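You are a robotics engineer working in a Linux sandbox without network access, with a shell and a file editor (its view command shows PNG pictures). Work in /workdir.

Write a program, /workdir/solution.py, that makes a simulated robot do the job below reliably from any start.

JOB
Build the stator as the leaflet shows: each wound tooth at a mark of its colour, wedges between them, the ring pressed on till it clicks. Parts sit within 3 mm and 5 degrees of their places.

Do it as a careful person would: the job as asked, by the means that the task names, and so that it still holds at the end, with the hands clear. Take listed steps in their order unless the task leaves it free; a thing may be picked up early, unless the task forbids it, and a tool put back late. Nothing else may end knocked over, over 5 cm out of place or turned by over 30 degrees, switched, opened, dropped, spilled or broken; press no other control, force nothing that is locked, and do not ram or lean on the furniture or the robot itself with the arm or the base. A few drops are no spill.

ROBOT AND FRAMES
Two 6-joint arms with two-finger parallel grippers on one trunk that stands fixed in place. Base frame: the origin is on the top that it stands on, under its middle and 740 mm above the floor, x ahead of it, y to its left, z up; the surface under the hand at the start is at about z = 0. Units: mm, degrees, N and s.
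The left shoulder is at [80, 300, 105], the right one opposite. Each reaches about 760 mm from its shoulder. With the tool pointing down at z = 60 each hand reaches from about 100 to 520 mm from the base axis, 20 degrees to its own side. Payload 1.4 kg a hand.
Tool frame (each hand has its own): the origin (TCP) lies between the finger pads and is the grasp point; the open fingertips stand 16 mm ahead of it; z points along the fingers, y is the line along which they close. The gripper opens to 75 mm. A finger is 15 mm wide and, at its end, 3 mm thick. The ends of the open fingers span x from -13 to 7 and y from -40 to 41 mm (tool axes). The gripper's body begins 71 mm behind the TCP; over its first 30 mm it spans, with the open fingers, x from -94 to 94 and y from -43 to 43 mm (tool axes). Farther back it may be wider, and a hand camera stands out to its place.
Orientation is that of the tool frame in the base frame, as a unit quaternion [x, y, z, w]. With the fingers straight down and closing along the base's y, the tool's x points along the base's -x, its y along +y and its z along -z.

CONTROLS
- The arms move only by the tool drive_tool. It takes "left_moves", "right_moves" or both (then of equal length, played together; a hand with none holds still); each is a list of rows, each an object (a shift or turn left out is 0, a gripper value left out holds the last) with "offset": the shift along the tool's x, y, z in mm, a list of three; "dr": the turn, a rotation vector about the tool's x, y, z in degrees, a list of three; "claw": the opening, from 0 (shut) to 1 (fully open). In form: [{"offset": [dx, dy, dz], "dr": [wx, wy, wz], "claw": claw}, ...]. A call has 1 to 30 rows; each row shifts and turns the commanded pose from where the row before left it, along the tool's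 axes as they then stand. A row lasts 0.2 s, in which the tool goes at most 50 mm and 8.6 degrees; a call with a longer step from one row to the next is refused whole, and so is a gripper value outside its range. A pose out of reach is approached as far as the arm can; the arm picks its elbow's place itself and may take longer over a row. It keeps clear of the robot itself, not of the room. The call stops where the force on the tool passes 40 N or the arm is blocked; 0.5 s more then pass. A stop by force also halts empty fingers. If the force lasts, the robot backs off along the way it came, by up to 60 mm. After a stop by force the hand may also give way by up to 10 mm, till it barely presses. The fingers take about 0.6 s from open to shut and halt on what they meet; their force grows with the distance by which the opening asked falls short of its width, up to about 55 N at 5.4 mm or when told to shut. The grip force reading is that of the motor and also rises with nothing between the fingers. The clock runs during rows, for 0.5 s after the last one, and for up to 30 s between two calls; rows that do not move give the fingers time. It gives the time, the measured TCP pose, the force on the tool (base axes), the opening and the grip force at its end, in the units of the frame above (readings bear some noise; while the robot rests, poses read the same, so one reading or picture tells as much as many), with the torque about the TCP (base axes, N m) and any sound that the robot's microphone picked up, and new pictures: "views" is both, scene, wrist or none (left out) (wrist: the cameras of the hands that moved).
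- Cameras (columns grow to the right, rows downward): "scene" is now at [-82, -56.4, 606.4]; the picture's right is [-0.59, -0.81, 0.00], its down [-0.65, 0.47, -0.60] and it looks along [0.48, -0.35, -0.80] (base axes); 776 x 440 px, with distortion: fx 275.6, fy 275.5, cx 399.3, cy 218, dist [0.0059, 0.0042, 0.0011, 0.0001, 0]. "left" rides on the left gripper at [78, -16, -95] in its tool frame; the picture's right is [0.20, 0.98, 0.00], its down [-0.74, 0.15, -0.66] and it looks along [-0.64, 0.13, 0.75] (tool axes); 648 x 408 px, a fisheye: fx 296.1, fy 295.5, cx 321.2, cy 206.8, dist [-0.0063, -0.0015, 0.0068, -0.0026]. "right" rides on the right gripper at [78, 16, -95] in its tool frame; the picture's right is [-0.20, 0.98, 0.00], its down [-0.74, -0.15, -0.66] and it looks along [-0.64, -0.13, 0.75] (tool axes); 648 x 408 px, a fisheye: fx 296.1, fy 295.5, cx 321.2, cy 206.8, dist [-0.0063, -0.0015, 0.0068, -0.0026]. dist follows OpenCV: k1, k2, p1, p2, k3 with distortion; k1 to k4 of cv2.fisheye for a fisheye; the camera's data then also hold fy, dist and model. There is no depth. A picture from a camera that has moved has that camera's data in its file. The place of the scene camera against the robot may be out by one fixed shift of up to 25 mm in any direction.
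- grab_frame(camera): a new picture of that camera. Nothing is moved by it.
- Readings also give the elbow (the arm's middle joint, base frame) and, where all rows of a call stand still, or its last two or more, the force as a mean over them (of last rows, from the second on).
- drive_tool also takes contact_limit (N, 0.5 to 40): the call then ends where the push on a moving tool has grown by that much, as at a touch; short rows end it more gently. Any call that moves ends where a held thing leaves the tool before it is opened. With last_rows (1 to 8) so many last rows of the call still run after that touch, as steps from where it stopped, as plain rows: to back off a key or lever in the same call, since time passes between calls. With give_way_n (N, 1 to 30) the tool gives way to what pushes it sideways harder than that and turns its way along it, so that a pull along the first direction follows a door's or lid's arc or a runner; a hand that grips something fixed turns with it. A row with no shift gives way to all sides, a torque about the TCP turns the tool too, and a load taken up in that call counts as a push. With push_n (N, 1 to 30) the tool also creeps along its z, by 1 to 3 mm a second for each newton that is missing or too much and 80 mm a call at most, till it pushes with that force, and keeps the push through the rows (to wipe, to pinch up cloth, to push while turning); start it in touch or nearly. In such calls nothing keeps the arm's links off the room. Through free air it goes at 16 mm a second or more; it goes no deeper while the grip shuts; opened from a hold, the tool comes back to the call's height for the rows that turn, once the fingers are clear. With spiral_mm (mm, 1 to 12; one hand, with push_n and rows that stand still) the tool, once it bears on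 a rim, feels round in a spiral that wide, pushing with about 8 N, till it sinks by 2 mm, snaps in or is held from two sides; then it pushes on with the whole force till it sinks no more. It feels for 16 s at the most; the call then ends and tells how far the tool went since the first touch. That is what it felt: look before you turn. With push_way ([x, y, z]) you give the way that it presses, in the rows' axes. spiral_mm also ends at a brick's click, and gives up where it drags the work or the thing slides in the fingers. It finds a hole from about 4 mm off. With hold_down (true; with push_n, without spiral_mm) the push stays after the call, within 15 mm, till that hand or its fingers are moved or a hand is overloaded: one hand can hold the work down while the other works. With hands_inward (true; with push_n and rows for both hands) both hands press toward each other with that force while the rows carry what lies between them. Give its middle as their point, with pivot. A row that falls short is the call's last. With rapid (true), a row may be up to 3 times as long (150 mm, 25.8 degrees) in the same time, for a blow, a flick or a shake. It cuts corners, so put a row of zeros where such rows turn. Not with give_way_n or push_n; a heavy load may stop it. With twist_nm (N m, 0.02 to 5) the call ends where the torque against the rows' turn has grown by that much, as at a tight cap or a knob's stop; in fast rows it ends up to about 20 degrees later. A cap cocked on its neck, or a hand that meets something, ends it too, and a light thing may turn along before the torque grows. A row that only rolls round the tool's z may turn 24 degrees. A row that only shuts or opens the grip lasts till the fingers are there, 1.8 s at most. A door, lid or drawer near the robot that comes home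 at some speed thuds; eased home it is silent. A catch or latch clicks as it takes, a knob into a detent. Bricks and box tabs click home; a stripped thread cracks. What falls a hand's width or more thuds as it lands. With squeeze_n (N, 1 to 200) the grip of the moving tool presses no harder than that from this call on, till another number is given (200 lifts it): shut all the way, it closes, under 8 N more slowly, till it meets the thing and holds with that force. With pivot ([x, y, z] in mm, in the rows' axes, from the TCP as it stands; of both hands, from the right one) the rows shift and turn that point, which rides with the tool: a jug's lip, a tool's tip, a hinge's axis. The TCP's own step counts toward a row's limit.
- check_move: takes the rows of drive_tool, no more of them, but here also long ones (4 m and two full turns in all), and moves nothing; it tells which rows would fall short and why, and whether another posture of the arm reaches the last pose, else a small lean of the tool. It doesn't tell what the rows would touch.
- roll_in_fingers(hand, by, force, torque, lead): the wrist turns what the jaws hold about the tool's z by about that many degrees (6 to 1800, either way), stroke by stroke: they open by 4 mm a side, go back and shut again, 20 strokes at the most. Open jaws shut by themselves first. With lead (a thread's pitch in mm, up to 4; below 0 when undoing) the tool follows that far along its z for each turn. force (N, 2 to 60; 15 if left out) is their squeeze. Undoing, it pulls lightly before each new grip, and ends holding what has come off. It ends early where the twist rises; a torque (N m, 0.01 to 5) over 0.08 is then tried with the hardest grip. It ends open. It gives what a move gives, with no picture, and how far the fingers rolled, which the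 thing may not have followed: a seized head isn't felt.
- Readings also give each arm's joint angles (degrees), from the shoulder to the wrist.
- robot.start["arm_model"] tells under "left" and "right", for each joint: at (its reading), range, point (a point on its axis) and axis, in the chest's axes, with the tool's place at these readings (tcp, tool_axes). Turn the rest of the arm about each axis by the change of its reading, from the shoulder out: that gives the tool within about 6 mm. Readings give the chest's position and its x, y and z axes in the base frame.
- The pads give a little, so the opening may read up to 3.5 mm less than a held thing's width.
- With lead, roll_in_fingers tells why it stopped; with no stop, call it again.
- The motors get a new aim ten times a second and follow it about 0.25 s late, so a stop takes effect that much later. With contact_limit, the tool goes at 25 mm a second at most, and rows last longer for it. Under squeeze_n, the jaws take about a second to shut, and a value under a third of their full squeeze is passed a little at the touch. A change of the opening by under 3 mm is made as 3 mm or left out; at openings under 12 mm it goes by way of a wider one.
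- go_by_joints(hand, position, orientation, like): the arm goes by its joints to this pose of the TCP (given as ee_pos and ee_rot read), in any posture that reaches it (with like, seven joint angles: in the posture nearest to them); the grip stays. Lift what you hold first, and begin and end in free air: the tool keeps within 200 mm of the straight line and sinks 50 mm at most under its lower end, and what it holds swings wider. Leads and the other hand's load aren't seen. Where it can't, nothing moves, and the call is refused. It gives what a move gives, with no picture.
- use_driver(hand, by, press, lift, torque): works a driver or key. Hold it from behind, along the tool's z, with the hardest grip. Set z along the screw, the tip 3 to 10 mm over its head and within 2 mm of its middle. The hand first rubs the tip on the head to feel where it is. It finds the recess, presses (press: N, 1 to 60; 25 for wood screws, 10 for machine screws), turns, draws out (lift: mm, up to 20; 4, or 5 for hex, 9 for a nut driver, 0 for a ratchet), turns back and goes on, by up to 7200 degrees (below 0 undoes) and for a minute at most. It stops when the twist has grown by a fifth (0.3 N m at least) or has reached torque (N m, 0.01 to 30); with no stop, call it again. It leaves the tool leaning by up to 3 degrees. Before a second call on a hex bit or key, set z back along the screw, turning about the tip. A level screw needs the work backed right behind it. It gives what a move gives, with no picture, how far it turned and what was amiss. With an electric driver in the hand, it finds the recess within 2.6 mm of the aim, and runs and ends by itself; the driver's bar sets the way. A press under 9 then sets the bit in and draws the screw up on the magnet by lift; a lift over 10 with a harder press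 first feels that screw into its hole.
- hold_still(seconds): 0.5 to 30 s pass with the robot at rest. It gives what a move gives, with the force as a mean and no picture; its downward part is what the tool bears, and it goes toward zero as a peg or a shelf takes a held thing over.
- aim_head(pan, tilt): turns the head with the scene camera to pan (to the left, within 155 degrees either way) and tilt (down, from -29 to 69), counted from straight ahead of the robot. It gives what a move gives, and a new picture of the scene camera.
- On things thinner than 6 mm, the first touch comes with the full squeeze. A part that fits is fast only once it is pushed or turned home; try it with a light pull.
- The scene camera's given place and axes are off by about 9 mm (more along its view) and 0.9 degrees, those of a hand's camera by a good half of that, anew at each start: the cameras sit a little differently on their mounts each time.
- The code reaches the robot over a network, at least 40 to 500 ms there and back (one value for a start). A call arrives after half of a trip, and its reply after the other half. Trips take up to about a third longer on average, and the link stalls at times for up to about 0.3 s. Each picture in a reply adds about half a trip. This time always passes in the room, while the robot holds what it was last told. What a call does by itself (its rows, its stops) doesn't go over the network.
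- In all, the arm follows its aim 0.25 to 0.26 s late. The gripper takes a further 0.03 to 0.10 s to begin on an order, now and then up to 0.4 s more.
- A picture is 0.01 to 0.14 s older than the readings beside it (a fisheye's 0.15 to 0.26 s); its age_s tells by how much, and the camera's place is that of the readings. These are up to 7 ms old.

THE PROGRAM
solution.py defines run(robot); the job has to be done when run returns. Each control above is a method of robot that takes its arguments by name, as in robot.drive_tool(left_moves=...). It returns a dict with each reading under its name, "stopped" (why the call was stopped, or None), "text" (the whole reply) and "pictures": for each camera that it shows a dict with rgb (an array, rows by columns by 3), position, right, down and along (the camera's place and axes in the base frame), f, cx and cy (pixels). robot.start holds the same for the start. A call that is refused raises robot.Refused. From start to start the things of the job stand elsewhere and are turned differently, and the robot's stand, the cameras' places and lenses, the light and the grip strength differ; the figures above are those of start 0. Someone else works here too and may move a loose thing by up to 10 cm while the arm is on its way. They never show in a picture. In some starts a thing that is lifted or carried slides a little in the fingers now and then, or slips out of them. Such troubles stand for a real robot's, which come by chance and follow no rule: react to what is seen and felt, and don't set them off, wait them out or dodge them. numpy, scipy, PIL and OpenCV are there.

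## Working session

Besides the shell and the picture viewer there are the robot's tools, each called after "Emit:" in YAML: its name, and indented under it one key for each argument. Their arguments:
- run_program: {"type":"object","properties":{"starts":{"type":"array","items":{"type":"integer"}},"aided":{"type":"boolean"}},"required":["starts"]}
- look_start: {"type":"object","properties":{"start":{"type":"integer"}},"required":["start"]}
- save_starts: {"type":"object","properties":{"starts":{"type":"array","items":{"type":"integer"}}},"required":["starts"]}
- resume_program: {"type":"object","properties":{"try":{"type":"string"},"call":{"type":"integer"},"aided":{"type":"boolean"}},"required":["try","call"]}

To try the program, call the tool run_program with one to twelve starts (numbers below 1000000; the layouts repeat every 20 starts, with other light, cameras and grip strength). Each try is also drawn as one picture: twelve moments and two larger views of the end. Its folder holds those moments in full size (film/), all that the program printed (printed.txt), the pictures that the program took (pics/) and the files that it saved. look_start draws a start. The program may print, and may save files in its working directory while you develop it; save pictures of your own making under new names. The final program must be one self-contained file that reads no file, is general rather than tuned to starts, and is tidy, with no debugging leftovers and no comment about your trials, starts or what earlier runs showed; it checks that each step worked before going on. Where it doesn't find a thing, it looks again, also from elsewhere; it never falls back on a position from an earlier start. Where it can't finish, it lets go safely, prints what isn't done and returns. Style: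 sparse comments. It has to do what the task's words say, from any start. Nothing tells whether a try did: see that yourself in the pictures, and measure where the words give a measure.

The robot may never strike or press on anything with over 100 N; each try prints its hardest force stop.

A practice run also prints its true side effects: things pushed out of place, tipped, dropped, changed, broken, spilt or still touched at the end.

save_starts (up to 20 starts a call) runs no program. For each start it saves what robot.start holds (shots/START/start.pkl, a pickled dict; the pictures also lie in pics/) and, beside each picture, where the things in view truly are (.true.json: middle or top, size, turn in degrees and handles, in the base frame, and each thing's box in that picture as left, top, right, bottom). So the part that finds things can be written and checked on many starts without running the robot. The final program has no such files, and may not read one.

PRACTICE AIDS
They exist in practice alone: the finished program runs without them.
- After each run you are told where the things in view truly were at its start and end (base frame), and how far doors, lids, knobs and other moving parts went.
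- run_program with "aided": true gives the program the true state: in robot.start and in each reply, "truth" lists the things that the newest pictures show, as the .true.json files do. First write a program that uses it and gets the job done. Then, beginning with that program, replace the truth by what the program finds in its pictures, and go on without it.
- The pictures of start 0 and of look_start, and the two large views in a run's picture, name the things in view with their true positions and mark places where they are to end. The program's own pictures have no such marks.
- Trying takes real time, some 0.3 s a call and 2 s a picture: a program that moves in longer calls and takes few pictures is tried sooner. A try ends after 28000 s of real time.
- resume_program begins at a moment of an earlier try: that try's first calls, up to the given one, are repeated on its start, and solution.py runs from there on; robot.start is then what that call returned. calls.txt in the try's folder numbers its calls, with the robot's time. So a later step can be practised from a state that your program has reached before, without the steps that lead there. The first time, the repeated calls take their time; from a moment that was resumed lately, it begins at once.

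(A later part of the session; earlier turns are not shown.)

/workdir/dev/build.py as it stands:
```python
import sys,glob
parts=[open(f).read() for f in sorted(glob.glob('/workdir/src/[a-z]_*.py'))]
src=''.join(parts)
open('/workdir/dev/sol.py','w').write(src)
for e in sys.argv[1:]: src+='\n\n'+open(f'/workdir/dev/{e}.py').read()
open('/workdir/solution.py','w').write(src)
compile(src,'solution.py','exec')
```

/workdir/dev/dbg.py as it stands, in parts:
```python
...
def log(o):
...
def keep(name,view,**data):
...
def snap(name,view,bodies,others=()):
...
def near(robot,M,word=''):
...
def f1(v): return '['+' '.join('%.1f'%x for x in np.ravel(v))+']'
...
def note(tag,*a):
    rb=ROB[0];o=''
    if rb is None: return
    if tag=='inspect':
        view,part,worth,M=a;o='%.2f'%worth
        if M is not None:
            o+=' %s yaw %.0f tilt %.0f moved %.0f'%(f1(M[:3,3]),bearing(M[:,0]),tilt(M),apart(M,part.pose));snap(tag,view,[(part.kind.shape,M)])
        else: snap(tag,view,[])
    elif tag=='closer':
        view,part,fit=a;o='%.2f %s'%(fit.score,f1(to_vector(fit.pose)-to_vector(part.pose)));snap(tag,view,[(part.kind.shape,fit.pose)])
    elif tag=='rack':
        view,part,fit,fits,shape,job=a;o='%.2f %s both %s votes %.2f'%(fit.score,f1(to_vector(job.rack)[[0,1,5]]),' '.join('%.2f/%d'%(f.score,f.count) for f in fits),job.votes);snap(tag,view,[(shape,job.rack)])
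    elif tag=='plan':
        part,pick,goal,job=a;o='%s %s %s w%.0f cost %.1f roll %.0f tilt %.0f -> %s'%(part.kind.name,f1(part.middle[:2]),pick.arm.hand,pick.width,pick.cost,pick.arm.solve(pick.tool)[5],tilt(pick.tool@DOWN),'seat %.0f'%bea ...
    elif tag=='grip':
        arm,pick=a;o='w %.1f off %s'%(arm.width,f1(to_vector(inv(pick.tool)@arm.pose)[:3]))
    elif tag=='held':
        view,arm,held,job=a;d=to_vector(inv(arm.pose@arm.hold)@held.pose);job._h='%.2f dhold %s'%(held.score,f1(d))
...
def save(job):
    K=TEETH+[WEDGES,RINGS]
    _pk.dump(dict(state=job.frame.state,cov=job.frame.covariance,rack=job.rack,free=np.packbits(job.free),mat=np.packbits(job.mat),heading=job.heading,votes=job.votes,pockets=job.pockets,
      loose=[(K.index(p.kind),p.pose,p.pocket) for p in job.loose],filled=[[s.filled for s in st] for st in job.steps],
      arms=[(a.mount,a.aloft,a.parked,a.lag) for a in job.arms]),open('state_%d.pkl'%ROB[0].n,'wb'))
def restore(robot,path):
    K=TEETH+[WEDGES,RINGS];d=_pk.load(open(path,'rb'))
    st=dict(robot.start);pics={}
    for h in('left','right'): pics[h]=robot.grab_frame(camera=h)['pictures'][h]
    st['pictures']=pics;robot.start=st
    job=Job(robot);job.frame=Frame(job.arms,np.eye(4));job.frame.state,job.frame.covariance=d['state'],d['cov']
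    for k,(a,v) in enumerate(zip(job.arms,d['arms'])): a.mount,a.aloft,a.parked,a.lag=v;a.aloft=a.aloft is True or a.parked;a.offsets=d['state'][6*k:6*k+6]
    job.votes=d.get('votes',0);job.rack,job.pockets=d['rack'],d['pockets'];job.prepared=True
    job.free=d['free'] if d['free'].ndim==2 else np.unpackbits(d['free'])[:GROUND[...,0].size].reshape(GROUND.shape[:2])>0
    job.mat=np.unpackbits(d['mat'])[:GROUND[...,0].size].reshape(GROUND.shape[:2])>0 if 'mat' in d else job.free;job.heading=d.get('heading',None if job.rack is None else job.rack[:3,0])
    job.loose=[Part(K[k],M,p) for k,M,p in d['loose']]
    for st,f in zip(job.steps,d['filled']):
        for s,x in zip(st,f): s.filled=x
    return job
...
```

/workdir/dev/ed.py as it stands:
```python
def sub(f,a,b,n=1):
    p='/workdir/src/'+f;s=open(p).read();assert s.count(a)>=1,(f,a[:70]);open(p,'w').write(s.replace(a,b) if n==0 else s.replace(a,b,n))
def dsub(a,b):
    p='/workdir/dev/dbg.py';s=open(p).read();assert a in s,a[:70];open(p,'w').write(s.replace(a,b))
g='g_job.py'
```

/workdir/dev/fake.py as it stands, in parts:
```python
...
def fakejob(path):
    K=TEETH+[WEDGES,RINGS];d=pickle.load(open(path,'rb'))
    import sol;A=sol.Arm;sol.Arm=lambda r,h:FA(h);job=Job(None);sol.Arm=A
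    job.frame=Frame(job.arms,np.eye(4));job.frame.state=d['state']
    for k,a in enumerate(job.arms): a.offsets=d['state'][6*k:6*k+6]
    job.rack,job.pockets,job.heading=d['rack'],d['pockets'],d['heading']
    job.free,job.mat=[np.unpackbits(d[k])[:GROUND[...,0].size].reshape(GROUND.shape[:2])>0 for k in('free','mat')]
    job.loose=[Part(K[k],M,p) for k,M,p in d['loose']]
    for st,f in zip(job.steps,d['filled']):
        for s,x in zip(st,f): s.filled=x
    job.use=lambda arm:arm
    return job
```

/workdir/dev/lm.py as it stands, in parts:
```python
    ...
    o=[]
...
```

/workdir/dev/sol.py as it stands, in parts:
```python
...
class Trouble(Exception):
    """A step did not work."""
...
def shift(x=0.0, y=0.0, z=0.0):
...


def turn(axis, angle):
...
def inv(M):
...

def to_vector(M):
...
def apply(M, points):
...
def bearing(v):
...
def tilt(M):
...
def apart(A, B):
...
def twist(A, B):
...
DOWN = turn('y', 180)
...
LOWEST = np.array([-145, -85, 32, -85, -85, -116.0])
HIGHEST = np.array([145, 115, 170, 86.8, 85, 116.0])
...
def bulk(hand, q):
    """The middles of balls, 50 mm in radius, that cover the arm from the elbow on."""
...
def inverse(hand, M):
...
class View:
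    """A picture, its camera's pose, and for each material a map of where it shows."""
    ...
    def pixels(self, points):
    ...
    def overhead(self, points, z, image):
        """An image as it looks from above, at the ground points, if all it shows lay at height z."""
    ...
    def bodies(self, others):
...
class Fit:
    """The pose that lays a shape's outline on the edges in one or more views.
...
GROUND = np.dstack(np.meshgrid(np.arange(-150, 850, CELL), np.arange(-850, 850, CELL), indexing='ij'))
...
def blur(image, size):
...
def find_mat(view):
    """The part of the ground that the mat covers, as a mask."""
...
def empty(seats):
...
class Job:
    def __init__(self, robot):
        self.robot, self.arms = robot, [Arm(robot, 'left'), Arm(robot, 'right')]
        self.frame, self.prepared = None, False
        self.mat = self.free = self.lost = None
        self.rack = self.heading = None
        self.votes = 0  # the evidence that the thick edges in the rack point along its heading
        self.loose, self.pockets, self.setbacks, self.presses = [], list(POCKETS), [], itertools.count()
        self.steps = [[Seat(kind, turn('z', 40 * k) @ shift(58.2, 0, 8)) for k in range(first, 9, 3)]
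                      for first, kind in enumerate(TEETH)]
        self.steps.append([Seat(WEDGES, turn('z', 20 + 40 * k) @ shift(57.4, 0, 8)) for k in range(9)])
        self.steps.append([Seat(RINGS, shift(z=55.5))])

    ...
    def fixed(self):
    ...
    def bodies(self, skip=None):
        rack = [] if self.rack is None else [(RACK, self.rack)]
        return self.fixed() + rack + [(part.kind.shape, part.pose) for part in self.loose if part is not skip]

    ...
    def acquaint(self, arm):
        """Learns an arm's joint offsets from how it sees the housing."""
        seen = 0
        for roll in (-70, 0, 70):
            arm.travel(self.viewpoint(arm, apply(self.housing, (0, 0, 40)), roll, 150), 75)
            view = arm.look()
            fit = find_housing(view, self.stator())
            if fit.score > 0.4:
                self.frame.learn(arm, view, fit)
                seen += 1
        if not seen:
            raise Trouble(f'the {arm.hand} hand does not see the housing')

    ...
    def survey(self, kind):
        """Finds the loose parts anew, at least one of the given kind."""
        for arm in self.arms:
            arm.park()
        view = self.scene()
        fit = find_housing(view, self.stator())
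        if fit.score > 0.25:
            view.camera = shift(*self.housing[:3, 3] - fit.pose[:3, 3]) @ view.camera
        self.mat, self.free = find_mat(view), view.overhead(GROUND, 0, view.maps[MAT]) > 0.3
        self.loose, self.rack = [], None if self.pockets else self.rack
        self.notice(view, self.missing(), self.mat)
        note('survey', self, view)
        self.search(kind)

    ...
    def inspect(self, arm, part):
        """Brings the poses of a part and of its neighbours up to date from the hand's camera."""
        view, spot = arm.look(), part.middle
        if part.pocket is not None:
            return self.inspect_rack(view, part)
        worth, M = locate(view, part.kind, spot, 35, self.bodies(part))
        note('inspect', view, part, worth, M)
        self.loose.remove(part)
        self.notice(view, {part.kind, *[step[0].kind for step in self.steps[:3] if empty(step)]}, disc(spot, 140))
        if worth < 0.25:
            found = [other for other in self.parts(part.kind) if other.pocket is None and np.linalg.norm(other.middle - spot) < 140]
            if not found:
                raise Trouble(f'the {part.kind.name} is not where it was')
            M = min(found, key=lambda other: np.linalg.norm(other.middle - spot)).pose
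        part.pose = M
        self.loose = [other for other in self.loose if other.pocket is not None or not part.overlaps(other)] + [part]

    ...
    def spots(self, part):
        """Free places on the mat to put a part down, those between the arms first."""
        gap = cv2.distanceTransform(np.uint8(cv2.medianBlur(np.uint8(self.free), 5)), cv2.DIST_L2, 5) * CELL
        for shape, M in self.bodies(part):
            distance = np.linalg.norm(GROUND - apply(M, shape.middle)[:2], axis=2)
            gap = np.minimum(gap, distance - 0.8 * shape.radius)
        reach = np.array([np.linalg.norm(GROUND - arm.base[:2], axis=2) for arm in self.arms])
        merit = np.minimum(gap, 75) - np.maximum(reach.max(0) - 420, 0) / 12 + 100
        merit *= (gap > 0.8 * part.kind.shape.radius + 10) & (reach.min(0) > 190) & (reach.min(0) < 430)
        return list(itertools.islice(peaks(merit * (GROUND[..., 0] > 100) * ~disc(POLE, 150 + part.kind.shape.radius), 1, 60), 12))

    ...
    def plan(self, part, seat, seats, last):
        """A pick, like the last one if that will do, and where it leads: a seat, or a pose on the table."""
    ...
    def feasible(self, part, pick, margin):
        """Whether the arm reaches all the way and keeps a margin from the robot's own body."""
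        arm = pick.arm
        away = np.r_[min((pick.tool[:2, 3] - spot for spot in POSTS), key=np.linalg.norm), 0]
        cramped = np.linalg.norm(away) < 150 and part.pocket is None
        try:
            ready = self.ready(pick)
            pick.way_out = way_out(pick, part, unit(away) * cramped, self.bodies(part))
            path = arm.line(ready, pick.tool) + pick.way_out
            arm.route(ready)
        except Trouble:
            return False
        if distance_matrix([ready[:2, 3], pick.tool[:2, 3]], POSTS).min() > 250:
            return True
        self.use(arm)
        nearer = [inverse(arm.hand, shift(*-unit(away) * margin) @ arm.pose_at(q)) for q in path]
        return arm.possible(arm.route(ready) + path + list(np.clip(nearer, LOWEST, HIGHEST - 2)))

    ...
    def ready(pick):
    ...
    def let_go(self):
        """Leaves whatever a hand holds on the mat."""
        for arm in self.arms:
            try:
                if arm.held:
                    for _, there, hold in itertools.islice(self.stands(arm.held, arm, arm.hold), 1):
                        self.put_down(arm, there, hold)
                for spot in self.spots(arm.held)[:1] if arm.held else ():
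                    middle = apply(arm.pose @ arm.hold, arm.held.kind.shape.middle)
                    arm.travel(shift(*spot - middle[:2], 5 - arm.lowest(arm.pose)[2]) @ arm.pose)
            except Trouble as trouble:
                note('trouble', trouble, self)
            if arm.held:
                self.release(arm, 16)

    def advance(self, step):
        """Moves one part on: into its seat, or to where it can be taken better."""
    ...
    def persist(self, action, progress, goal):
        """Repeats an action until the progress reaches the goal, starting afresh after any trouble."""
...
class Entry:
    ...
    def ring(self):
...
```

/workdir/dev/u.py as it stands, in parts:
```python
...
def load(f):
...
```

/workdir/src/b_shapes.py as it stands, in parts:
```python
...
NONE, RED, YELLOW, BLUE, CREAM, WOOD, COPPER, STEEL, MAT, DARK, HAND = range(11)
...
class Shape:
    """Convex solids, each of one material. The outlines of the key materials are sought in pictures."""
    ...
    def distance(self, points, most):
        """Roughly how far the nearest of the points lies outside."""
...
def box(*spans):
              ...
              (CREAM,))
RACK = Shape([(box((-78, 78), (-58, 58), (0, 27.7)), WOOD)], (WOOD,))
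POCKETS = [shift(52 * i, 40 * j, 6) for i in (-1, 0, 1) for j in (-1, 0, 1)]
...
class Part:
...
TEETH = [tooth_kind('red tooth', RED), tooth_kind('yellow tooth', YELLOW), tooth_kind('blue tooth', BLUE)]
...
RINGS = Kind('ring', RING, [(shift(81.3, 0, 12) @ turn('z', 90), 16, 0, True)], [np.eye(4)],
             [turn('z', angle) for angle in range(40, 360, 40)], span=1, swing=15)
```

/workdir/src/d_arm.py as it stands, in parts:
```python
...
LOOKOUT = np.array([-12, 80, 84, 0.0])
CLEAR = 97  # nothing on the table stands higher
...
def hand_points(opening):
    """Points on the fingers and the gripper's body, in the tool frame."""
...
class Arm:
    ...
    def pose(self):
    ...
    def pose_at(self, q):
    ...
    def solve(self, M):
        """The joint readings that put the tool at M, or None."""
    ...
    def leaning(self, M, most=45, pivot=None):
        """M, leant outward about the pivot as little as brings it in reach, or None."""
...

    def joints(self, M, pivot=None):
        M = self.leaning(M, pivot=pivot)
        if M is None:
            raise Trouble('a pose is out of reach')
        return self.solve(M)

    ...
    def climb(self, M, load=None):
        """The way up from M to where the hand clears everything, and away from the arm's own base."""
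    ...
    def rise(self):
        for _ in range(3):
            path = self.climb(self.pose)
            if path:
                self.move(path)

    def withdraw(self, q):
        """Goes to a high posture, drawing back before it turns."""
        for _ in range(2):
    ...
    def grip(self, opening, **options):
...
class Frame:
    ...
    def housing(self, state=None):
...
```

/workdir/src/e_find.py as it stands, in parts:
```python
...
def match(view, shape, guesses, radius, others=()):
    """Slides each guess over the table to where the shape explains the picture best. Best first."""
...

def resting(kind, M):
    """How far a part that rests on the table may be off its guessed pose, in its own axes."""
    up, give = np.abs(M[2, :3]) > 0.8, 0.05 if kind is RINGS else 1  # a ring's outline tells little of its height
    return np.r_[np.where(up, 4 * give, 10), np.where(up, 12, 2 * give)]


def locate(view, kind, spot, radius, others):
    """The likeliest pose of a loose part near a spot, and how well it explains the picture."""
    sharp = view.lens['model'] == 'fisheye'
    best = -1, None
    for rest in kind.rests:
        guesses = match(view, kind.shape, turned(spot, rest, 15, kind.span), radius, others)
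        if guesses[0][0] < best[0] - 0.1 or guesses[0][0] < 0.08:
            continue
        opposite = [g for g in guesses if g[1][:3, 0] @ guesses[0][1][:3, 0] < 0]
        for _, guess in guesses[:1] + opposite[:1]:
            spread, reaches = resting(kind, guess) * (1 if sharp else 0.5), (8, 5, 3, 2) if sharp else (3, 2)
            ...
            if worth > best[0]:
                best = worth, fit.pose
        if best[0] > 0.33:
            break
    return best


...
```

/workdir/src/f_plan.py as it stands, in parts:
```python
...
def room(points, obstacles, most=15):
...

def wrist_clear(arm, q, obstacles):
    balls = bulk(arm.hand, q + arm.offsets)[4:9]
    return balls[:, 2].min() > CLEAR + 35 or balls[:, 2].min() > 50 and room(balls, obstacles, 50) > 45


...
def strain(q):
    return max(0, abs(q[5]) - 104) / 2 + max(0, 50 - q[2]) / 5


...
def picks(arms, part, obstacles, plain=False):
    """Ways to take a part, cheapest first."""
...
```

View /workdir/a.png

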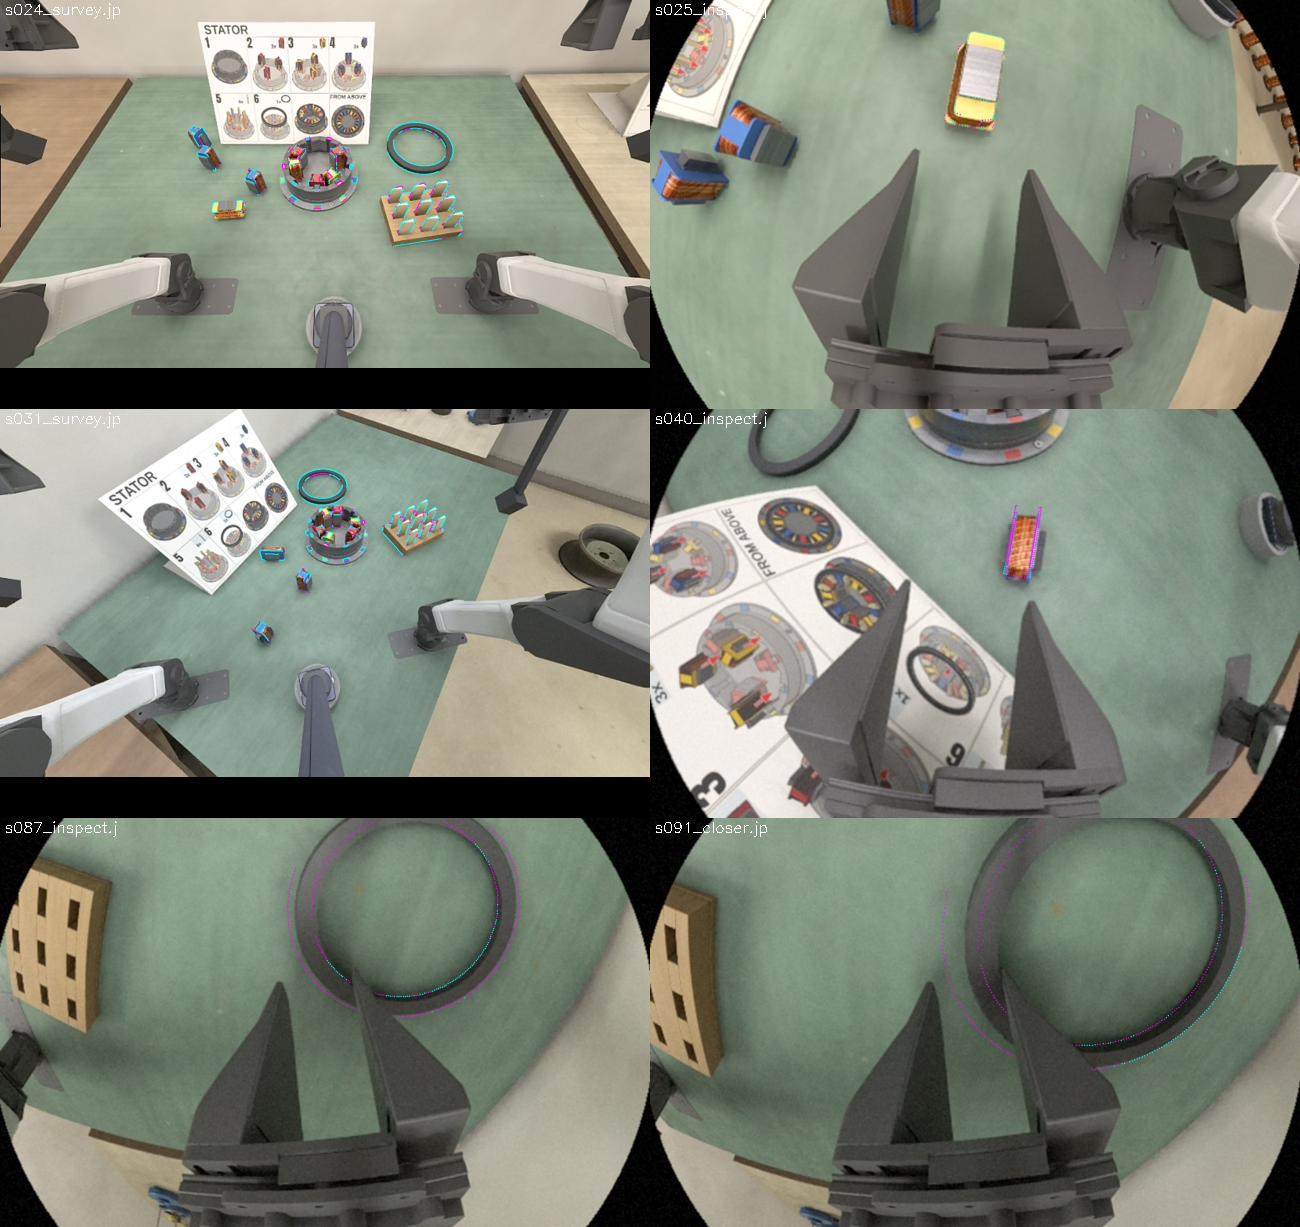

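```bash
cd /workdir
grep -a "leant" runs/043_start118/log.txt | cut -c1-70 | tr '\n' ';' | cut -c1-900; echo; cat > dev/t1.py <<'E'
from u import *
def find_leaflet(view, mat):
    value = view.rgb.max(2)
    paper = view.maps[STEEL] * (value > 1.25 * np.median(value[view.maps[MAT] > 0.5]))
    seen = np.uint8(blur(view.overhead(GROUND, 0, paper), 6) * mat * (GROUND[..., 0] > 150) > 0.5)
    _, labels, sizes, _ = cv2.connectedComponentsWithStats(seen)
    blob=labels == 1 + sizes[1:, cv2.CC_STAT_AREA].argmax()
    corners = cv2.approxPolyDP(cv2.convexHull(np.float32(GROUND[blob])), 10, True)[:, 0]
    sides = [(a, b) for a, b in zip(corners, np.roll(corners, 1, 0)) if np.linalg.norm(a - b) > 200]
    a, b = min(sides, key=lambda side: np.linalg.norm(sum(side)))
    return shift(*(a + b) / 2) @ turn('z', bearing(b - a) - 90), np.linalg.norm(a-b),blob
L=[]
for f in sorted(glob.glob('/workdir/runs/04[123]_start*/v001_survey.pkl')):
    d=load(f);v=View(d['lens'],d['camera']);mat=find_mat(v)
    M,w,blob=find_leaflet(v,mat);H=d['housing']
    print(f.split('/')[-2][4:],M[:2,3].round(),round(bearing(M[:,0])),round(w),(inv(M)@H)[:2,3].round(),end=' | ')
    im=np.uint8(v.rgb).copy();P=apply(M@turn('y',30),[[0,-210,0],[0,210,0],[0,210,297],[0,-210,297]])
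    cv2.polylines(im,[np.int32(v.pixels(P))],True,(255,0,255),2);L.append(cv2.resize(im,None,fx=.335,fy=.335,interpolation=cv2.INTER_AREA))
L+=[L[0]*0]*(-len(L)%5)
cv2.imwrite('../a.png',np.vstack([np.hstack(L[k:k+5]) for k in range(0,len(L),5)])[:,:,::-1])
E
cd dev; OMP_NUM_THREADS=1 python t1.py
```

```text
   #251 the left forearm leant on something, up to 19 N;   #254 the left forearm leant on something, up to 20 N;   #256 the left forearm leant on something, up to 70 N | stopped in r;   #257 the left forearm leant on something, up to 11 N;   #259 the left forearm leant on something, up to 16 N;   #261 left hand out of reach, approached as far as the arm can: row ;   #262 the left forearm leant on something, up to 25 N;   #264 the left forearm leant on something, up to 28 N | stopped in r;   #266 the left forearm leant on something, up to 19 N | stopped in r;   #267 the left forearm leant on something, up to 18 N;   #268 the left forearm leant on something, up to 16 N;   #269 the left forearm leant on something, up to 22 N;   #270 the left forearm leant on something, up to 32 N | stopped in r;   #271 the left forearm leant on something, up to 14 N;   #319 the left forearm leant on somethi

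start81 [484. 288.] 0 363 [-123. -247.] | start82 [576. 413.] 1 420 [-224. -167.] | start83 [512. -38.] -11 364 [-130. -245.] | start85 [358. 130.] 40 418 [-120. -253.] | start87 [492. 320.] 3 378 [-143.  -72.] | start89 [531. 272.] 9 419 [-209. -102.] | start93 [550. 188.] 11 416 [-211. -107.] | start94 [489.  50.] 34 419 [-149. -136.] | start82 [576. 412.] 1 417 [-222. -165.] | start86 [531. 125.] -1 426 [-172. -182.] | start88 [510. 416.] -4 397 [-125. -282.] | start92 [540. 473.] -16 312 [-105. -275.] | start94 [494.  42.] 34 419 [-149. -133.] | start95 [454. 430.] 0 345 [-100. -286.] | start96 [561.  83.] -5 380 [-185. -156.] | start97 [492. 116.] -2 414 [-141.  -82.] | start98 [464. 106.] 47 420 [-200. -145.] | start99 [537. 158.] -2 408 [-168. -223.] | start101 [480. 286.] -2 351 [-120. -256.] | start104 [468. 116.] 0 414 [-119.  -75.] | start105 [369. 116.] 39 418 [-121. -253.] | start106 [520. 146.] 0 378 [-165. -199.] | start113 [549. 184.] 12 414 [-212. -103.] | start114 [494.  46.] 33 412 [-147. -139.] | start115 [452. 430.] 1 339 [-101. -285.] | start117 [495. 119.] -3 421 [-142.  -86.] | start118 [486.  86.] 47 352 [-201. -116.] | start119 [542. 160.] -1 417 [-174. -223.] | 
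```

View /workdir/a.png

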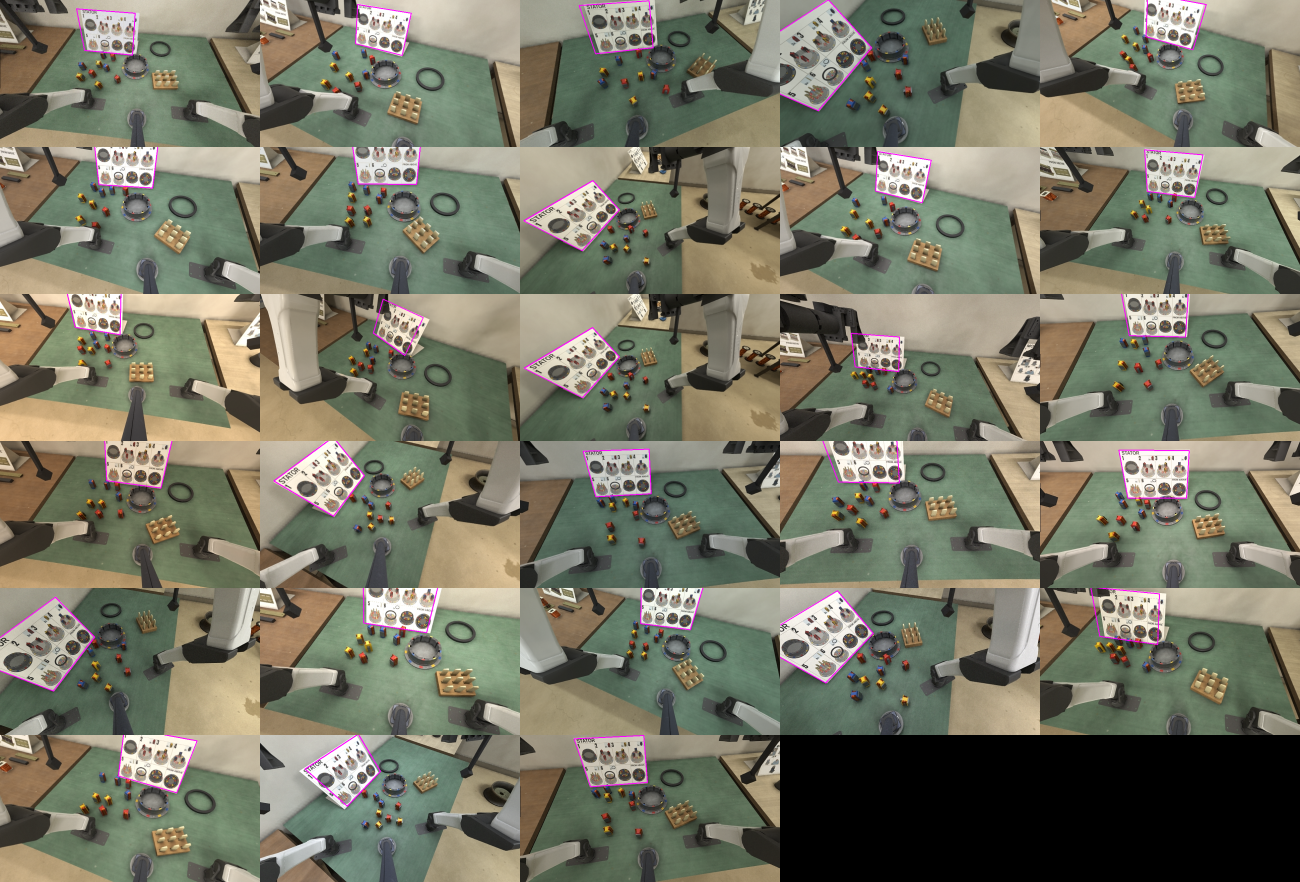

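```bash
cd /workdir/dev && cat > t2.py <<'E'
from ed import *
e='e_find.py';f='f_plan.py';d='d_arm.py';b='b_shapes.py'
sub(b,"RACK = Shape(","""# Origin in the middle of the lower edge; it leans back toward +x.
LEAFLET = Shape([(apply(turn('y', 30), box((0, 10), (-235, 235), (0, 300))), NONE)])
RACK = Shape(""")
sub(e,'''def resting(''','''def find_leaflet(view, mat):
    """By the lower edge of the largest white patch."""
    value = view.rgb.max(2)
    paper = view.maps[STEEL] * (value > 1.25 * np.median(value[view.maps[MAT] > 0.5]))
    seen = np.uint8(blur(view.overhead(GROUND, 0, paper), 6) * mat * (GROUND[..., 0] > 150) > 0.5)
    _, labels, sizes, _ = cv2.connectedComponentsWithStats(seen)
    if not seen.any():
        return None
    patch = GROUND[labels == 1 + sizes[1:, cv2.CC_STAT_AREA].argmax()]
    corners = cv2.approxPolyDP(cv2.convexHull(np.float32(patch)), 10, True)[:, 0]
    edges = [shift(*(a + b) / 2) @ turn('z', bearing(b - a) - 90)
             for a, b in zip(corners, np.roll(corners, 1, 0)) if np.linalg.norm(b - a) > 200]
    return min(edges, key=lambda M: np.linalg.norm(M[:2, 3]), default=None)


def resting(''')
sub(e,'''    up, give = np.abs(M[2, :3]) > 0.8, 0.05 if kind is RINGS else 1  # a ring's outline tells little of its height
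    return np.r_[np.where(up, 4 * give, 10), np.where(up, 12, 2 * give)]
''','''    up = np.abs(M[2, :3]) > 0.8
    return np.r_[np.where(up, 4, 10), np.where(up, 0.05 if kind is RINGS else 12, 2)]
''')
sub(e,"""                best = worth, fit.pose
""","""                best = worth, shift(*fit.pose[:2, 3]) if kind is RINGS else fit.pose
""")
sub(f,'''    balls = bulk(arm.hand, q + arm.offsets)[4:9]
    return balls[:, 2].min() > CLEAR + 35 or balls[:, 2].min() > 50 and room(balls, obstacles, 50) > 45
''','''    balls = bulk(arm.hand, q + arm.offsets)[:9]
    lowest = balls[:, 2].min()
    return lowest > 50 and room(balls, [each for each in obstacles if lowest < CLEAR + 35 or each[0] is LEAFLET], 50) > 45
''')
sub(f,"wrist_clear","arm_clear",0);sub(g,"wrist_clear","arm_clear",0)
sub(f,"return max(0, abs(q[5]) - 104) / 2 + max(0, 50 - q[2]) / 5","return max(0, abs(q[5]) - 104) / 2 + max(0, abs(q[5]) - 112) * 2 + max(0, 50 - q[2]) / 5")
sub(g,"self.rack = self.heading = None","self.rack = self.heading = self.leaflet = None")
sub(g,"""        rack = [] if self.rack is None else [(RACK, self.rack)]
        return self.fixed() + rack + [""","""        aids = [(shape, M) for shape, M in ((RACK, self.rack), (LEAFLET, self.leaflet)) if M is not None]
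        return self.fixed() + aids + [""")
sub(g,"""        self.loose, self.rack = [], None if self.pockets else self.rack
""","""        self.leaflet = find_leaflet(view, self.mat)
        self.loose, self.rack = [], None if self.pockets else self.rack
""")
sub(g,"""        except Trouble:
            return False
        if distance_matrix""","""        except Trouble:
            return False
        if not all(arm_clear(arm, q, self.bodies(part)) for q in path):
            return False
        if distance_matrix""")
sub(g,"""            distance = np.linalg.norm(GROUND - apply(M, shape.middle)[:2], axis=2)
            gap = np.minimum(gap, distance - 0.8 * shape.radius)
""","""            if shape is not LEAFLET:
                gap = np.minimum(gap, np.linalg.norm(GROUND - apply(M, shape.middle)[:2], axis=2) - 0.8 * shape.radius)
""")
sub(d,"""    def joints(self, M, pivot=None):
        M = self.leaning(M, pivot=pivot)
""","""    def joints(self, M, pivot=None):
        roll = inverse(self.hand, M)[5] - self.offsets[5]
        excess = np.sign(roll) * np.clip(abs(roll) - HIGHEST[5] + 0.5, 0, 4)
        M = self.leaning(M @ turn('z', 1.5 * excess), pivot=pivot)
""")
sub(d,"""            path = self.climb(self.pose)
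            if path:
""","""            try:
                path = self.climb(self.pose)
            except Trouble:  # a joint is at its end
                path = [np.clip(self.q - (0, 6, 0, 0, 0, 0), LOWEST + 3, HIGHEST - 3)]
            if path:
""")
sub(g,"""                if arm.held:
                    for _, there""","""                if arm.held:
                    arm.rise()
                    for _, there""")
sub(g,"""            view = arm.look()
            fit = Fit([(view, part.kind.shape)], part.pose, resting(part.kind, part.pose), self.bodies(part))
            note('closer', view, part, fit)
            if fit.score > 0.4:
""","""            view, shape, others = arm.look(), part.kind.shape, self.bodies(part)
            share, guess = match(view, shape, [part.pose], 15, others)[0]
            fit = Fit([(view, shape)], guess, resting(part.kind, guess), others, (12, 8, 5, 3, 2))
            note('closer', view, part, fit, share)
            if share < 0.1 and fit.score < 0.3:
                raise Trouble(f'the {part.kind.name} is no longer there')
            if fit.score > 0.4:
""")
dsub("view,part,fit=a;o='%.2f %s'%(fit.score,f1(to_vector(fit.pose)-to_vector(part.pose)));snap(tag,view,[(part.kind.shape,fit.pose)])","view,part,fit,share=a;o='%.2f %.2f %s'%(share,fit.score,f1(np.r_[fit.pose[:3,3]-part.pose[:3,3],twist(fit.pose,part.pose)]));snap(tag,view,[(part.kind.shape,fit.pose)]);keep(tag,view,pose=part.pose,kind=part.kind.name,housing=part.pose)")
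dsub("        else: snap(tag,view,[])\n","        else: snap(tag,view,[])\n        if worth<.3 or 30<tilt(part.pose)<150: keep(tag,view,pose=part.pose,kind=part.kind.name,tool=view.camera)\n")
dsub("heading=job.heading,","heading=job.heading,leaflet=job.leaflet,")
dsub("job.prepared=True","job.prepared=True;job.leaflet=d.get('leaflet')")
E
python t2.py && python build.py dbg && sed -i "s/    job.use=lambda arm:arm/    job.use=lambda arm:arm;job.leaflet=d.get('leaflet')\n    if job.leaflet is None:\n        e=load(os.path.dirname(path)+'\/v001_survey.pkl');v=View(e['lens'],e['camera']);job.leaflet=find_leaflet(v,find_mat(v))/" fake.py && cat > t1.py <<'E'
from fake import *
def clr(job,arm,q): return LEAFLET.distance(apply(inv(job.leaflet),bulk(arm.hand,q+arm.offsets)[:9]),300)
job=fakejob('/workdir/runs/043_start118/state_255.pkl');L=job.leaflet
part=job.parts(TEETH[2])[0];job.leaflet=None
pick,goal=job.plan(part,empty(job.steps[2])[0],empty(job.steps[2]),None);job.leaflet=L
print(pick.arm.hand,pick.cost,clr(job,pick.arm,pick.arm.solve(pick.tool)),clr(job,pick.arm,pick.arm.joints(job.ready(pick))))
pick,goal=job.plan(part,empty(job.steps[2])[0],empty(job.steps[2]),None)
print(pick.arm.hand,pick.cost,clr(job,pick.arm,pick.arm.solve(pick.tool)),clr(job,pick.arm,pick.arm.joints(job.ready(pick))))
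for dd in sorted(glob.glob('/workdir/runs/04[23]_start*')):
    f=min(glob.glob(dd+'/state_*.pkl'),key=lambda s:int(s.split('_')[-1][:-4]))
    job=fakejob(f);t=time.time();lo=[];lp=[]
    for k in range(3):
        for part in job.parts(TEETH[k]):
            P=picks(job.arms,part,job.bodies(part),True)
            if P: lo.append(min(clr(job,P[0].arm,P[0].arm.solve(P[0].tool)),clr(job,P[0].arm,P[0].arm.joints(job.ready(P[0])))))
    t=time.time()-t
    arm=job.arms[0]
    for s in job.steps[3]:
        for fl in(0,180):
            M=arm.leaning(job.housing@s.pose@shift(0,0,90)@turn('z',90+fl)@DOWN,14)
            if M is not None: lp.append(clr(job,arm,arm.solve(M)))
    look=[LEAFLET.distance(apply(inv(job.leaflet)@arm.pose_at(np.r_[yaw,LOOKOUT,roll]),hand_points(75)),300) for yaw in(-55,-18,18,55) for roll in(-90,90)]
    print(dd[-3:],len(lo),'pick %.0f place %.0f look %.0f t %.1f'%(min(lo),min(lp+[999]),min(look),t),end=' | ')
E
OMP_NUM_THREADS=1 python t1.py
```

```text
left 0.0 1.7703182377487963 -1.9708944614711186
left 0.0 164.06476015263266 203.52869908729429
t82 8 pick 141 place 185 look 321 t 0.0 | t86 8 pick 85 place 182 look 282 t 0.0 | t88 9 pick 109 place 104 look 249 t 0.1 | t92 9 pick 137 place 84 look 226 t 0.0 | t94 9 pick 92 place 281 look 75 t 0.1 | t95 8 pick 67 place 84 look 213 t 0.0 | t96 9 pick 90 place 195 look 300 t 0.0 | t97 8 pick 62 place 126 look 252 t 0.0 | t98 9 pick 128 place 238 look 26 t 0.1 | t99 8 pick 98 place 185 look 284 t 0.0 | 101 9 pick 46 place 111 look 235 t 0.0 | 104 8 pick 76 place 109 look 226 t 0.0 | 105 9 pick 52 place 248 look 27 t 0.1 | 106 9 pick 85 place 176 look 270 t 0.0 | 113 9 pick 78 place 204 look 259 t 0.1 | 114 9 pick 91 place 281 look 78 t 0.1 | 115 9 pick 69 place 85 look 212 t 0.1 | 117 9 pick 63 place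 127 look 255 t 0.1 | 118 9 pick 125 place 239 look 38 t 0.1 | 119 9 pick 69 place 190 look 287 t 0.0 | 
```

```bash
cd /workdir/dev && cat > x_drop2.py <<'E'
_take=Job.take
def take(self,part,seat,seats):
    arm,goal=_take(self,part,seat,seats)
    n=sum(s.filled for st in self.steps for s in st)
    if isinstance(goal,Seat) and n not in DROPPED:
        DROPPED.add(n);arm.held=None;arm.grip(60);log('DROP %d at %s'%(n,f1(arm.pose[:3,3])));raise Trouble('dropped')
    return arm,goal
Job.take=take;DROPPED=set()
def build(self):
    self.persist(self.prepare, lambda: self.prepared, True)
    for step in self.steps[:3]:
        self.persist(lambda: self.advance(step), lambda: len(step) - len(empty(step)), len(step))
Job.build=build
E
cat > t2.py <<'E'
from ed import *
sub(g,"        if worth < 0.25:\n","        if worth < (0.25 if M is None or abs(M[2, 2]) > 0.9 else 0.15):\n")
dsub("            o+=' %s yaw %.0f tilt %.0f moved %.0f'%(f1(M[:3,3]),bearing(M[:,0]),tilt(M),apart(M,part.pose));","            o+=' %s yaw %.0f tilt %.0f up %s moved %.0f'%(f1(Part(part.kind,M).middle),bearing(M[:,0]),tilt(M),f1(M[2,:2]),np.linalg.norm(Part(part.kind,M).middle-part.middle));t=near(rb,M,part.kind.name.split()[0])\n            if t and 30<tilt(M)<150: o+=' TRUE %s %s'%(f1(t['centre']),t['tilt'])\n            ")
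E
python t2.py && python build.py dbg x_drop2 && grep -n "TRUE %s %s" -A1 dbg.py | cut -c1-200
```

```text
63:            if t and 30<tilt(M)<150: o+=' TRUE %s %s'%(f1(t['centre']),t['tilt'])
64-            snap(tag,view,[(part.kind.shape,M)])
```

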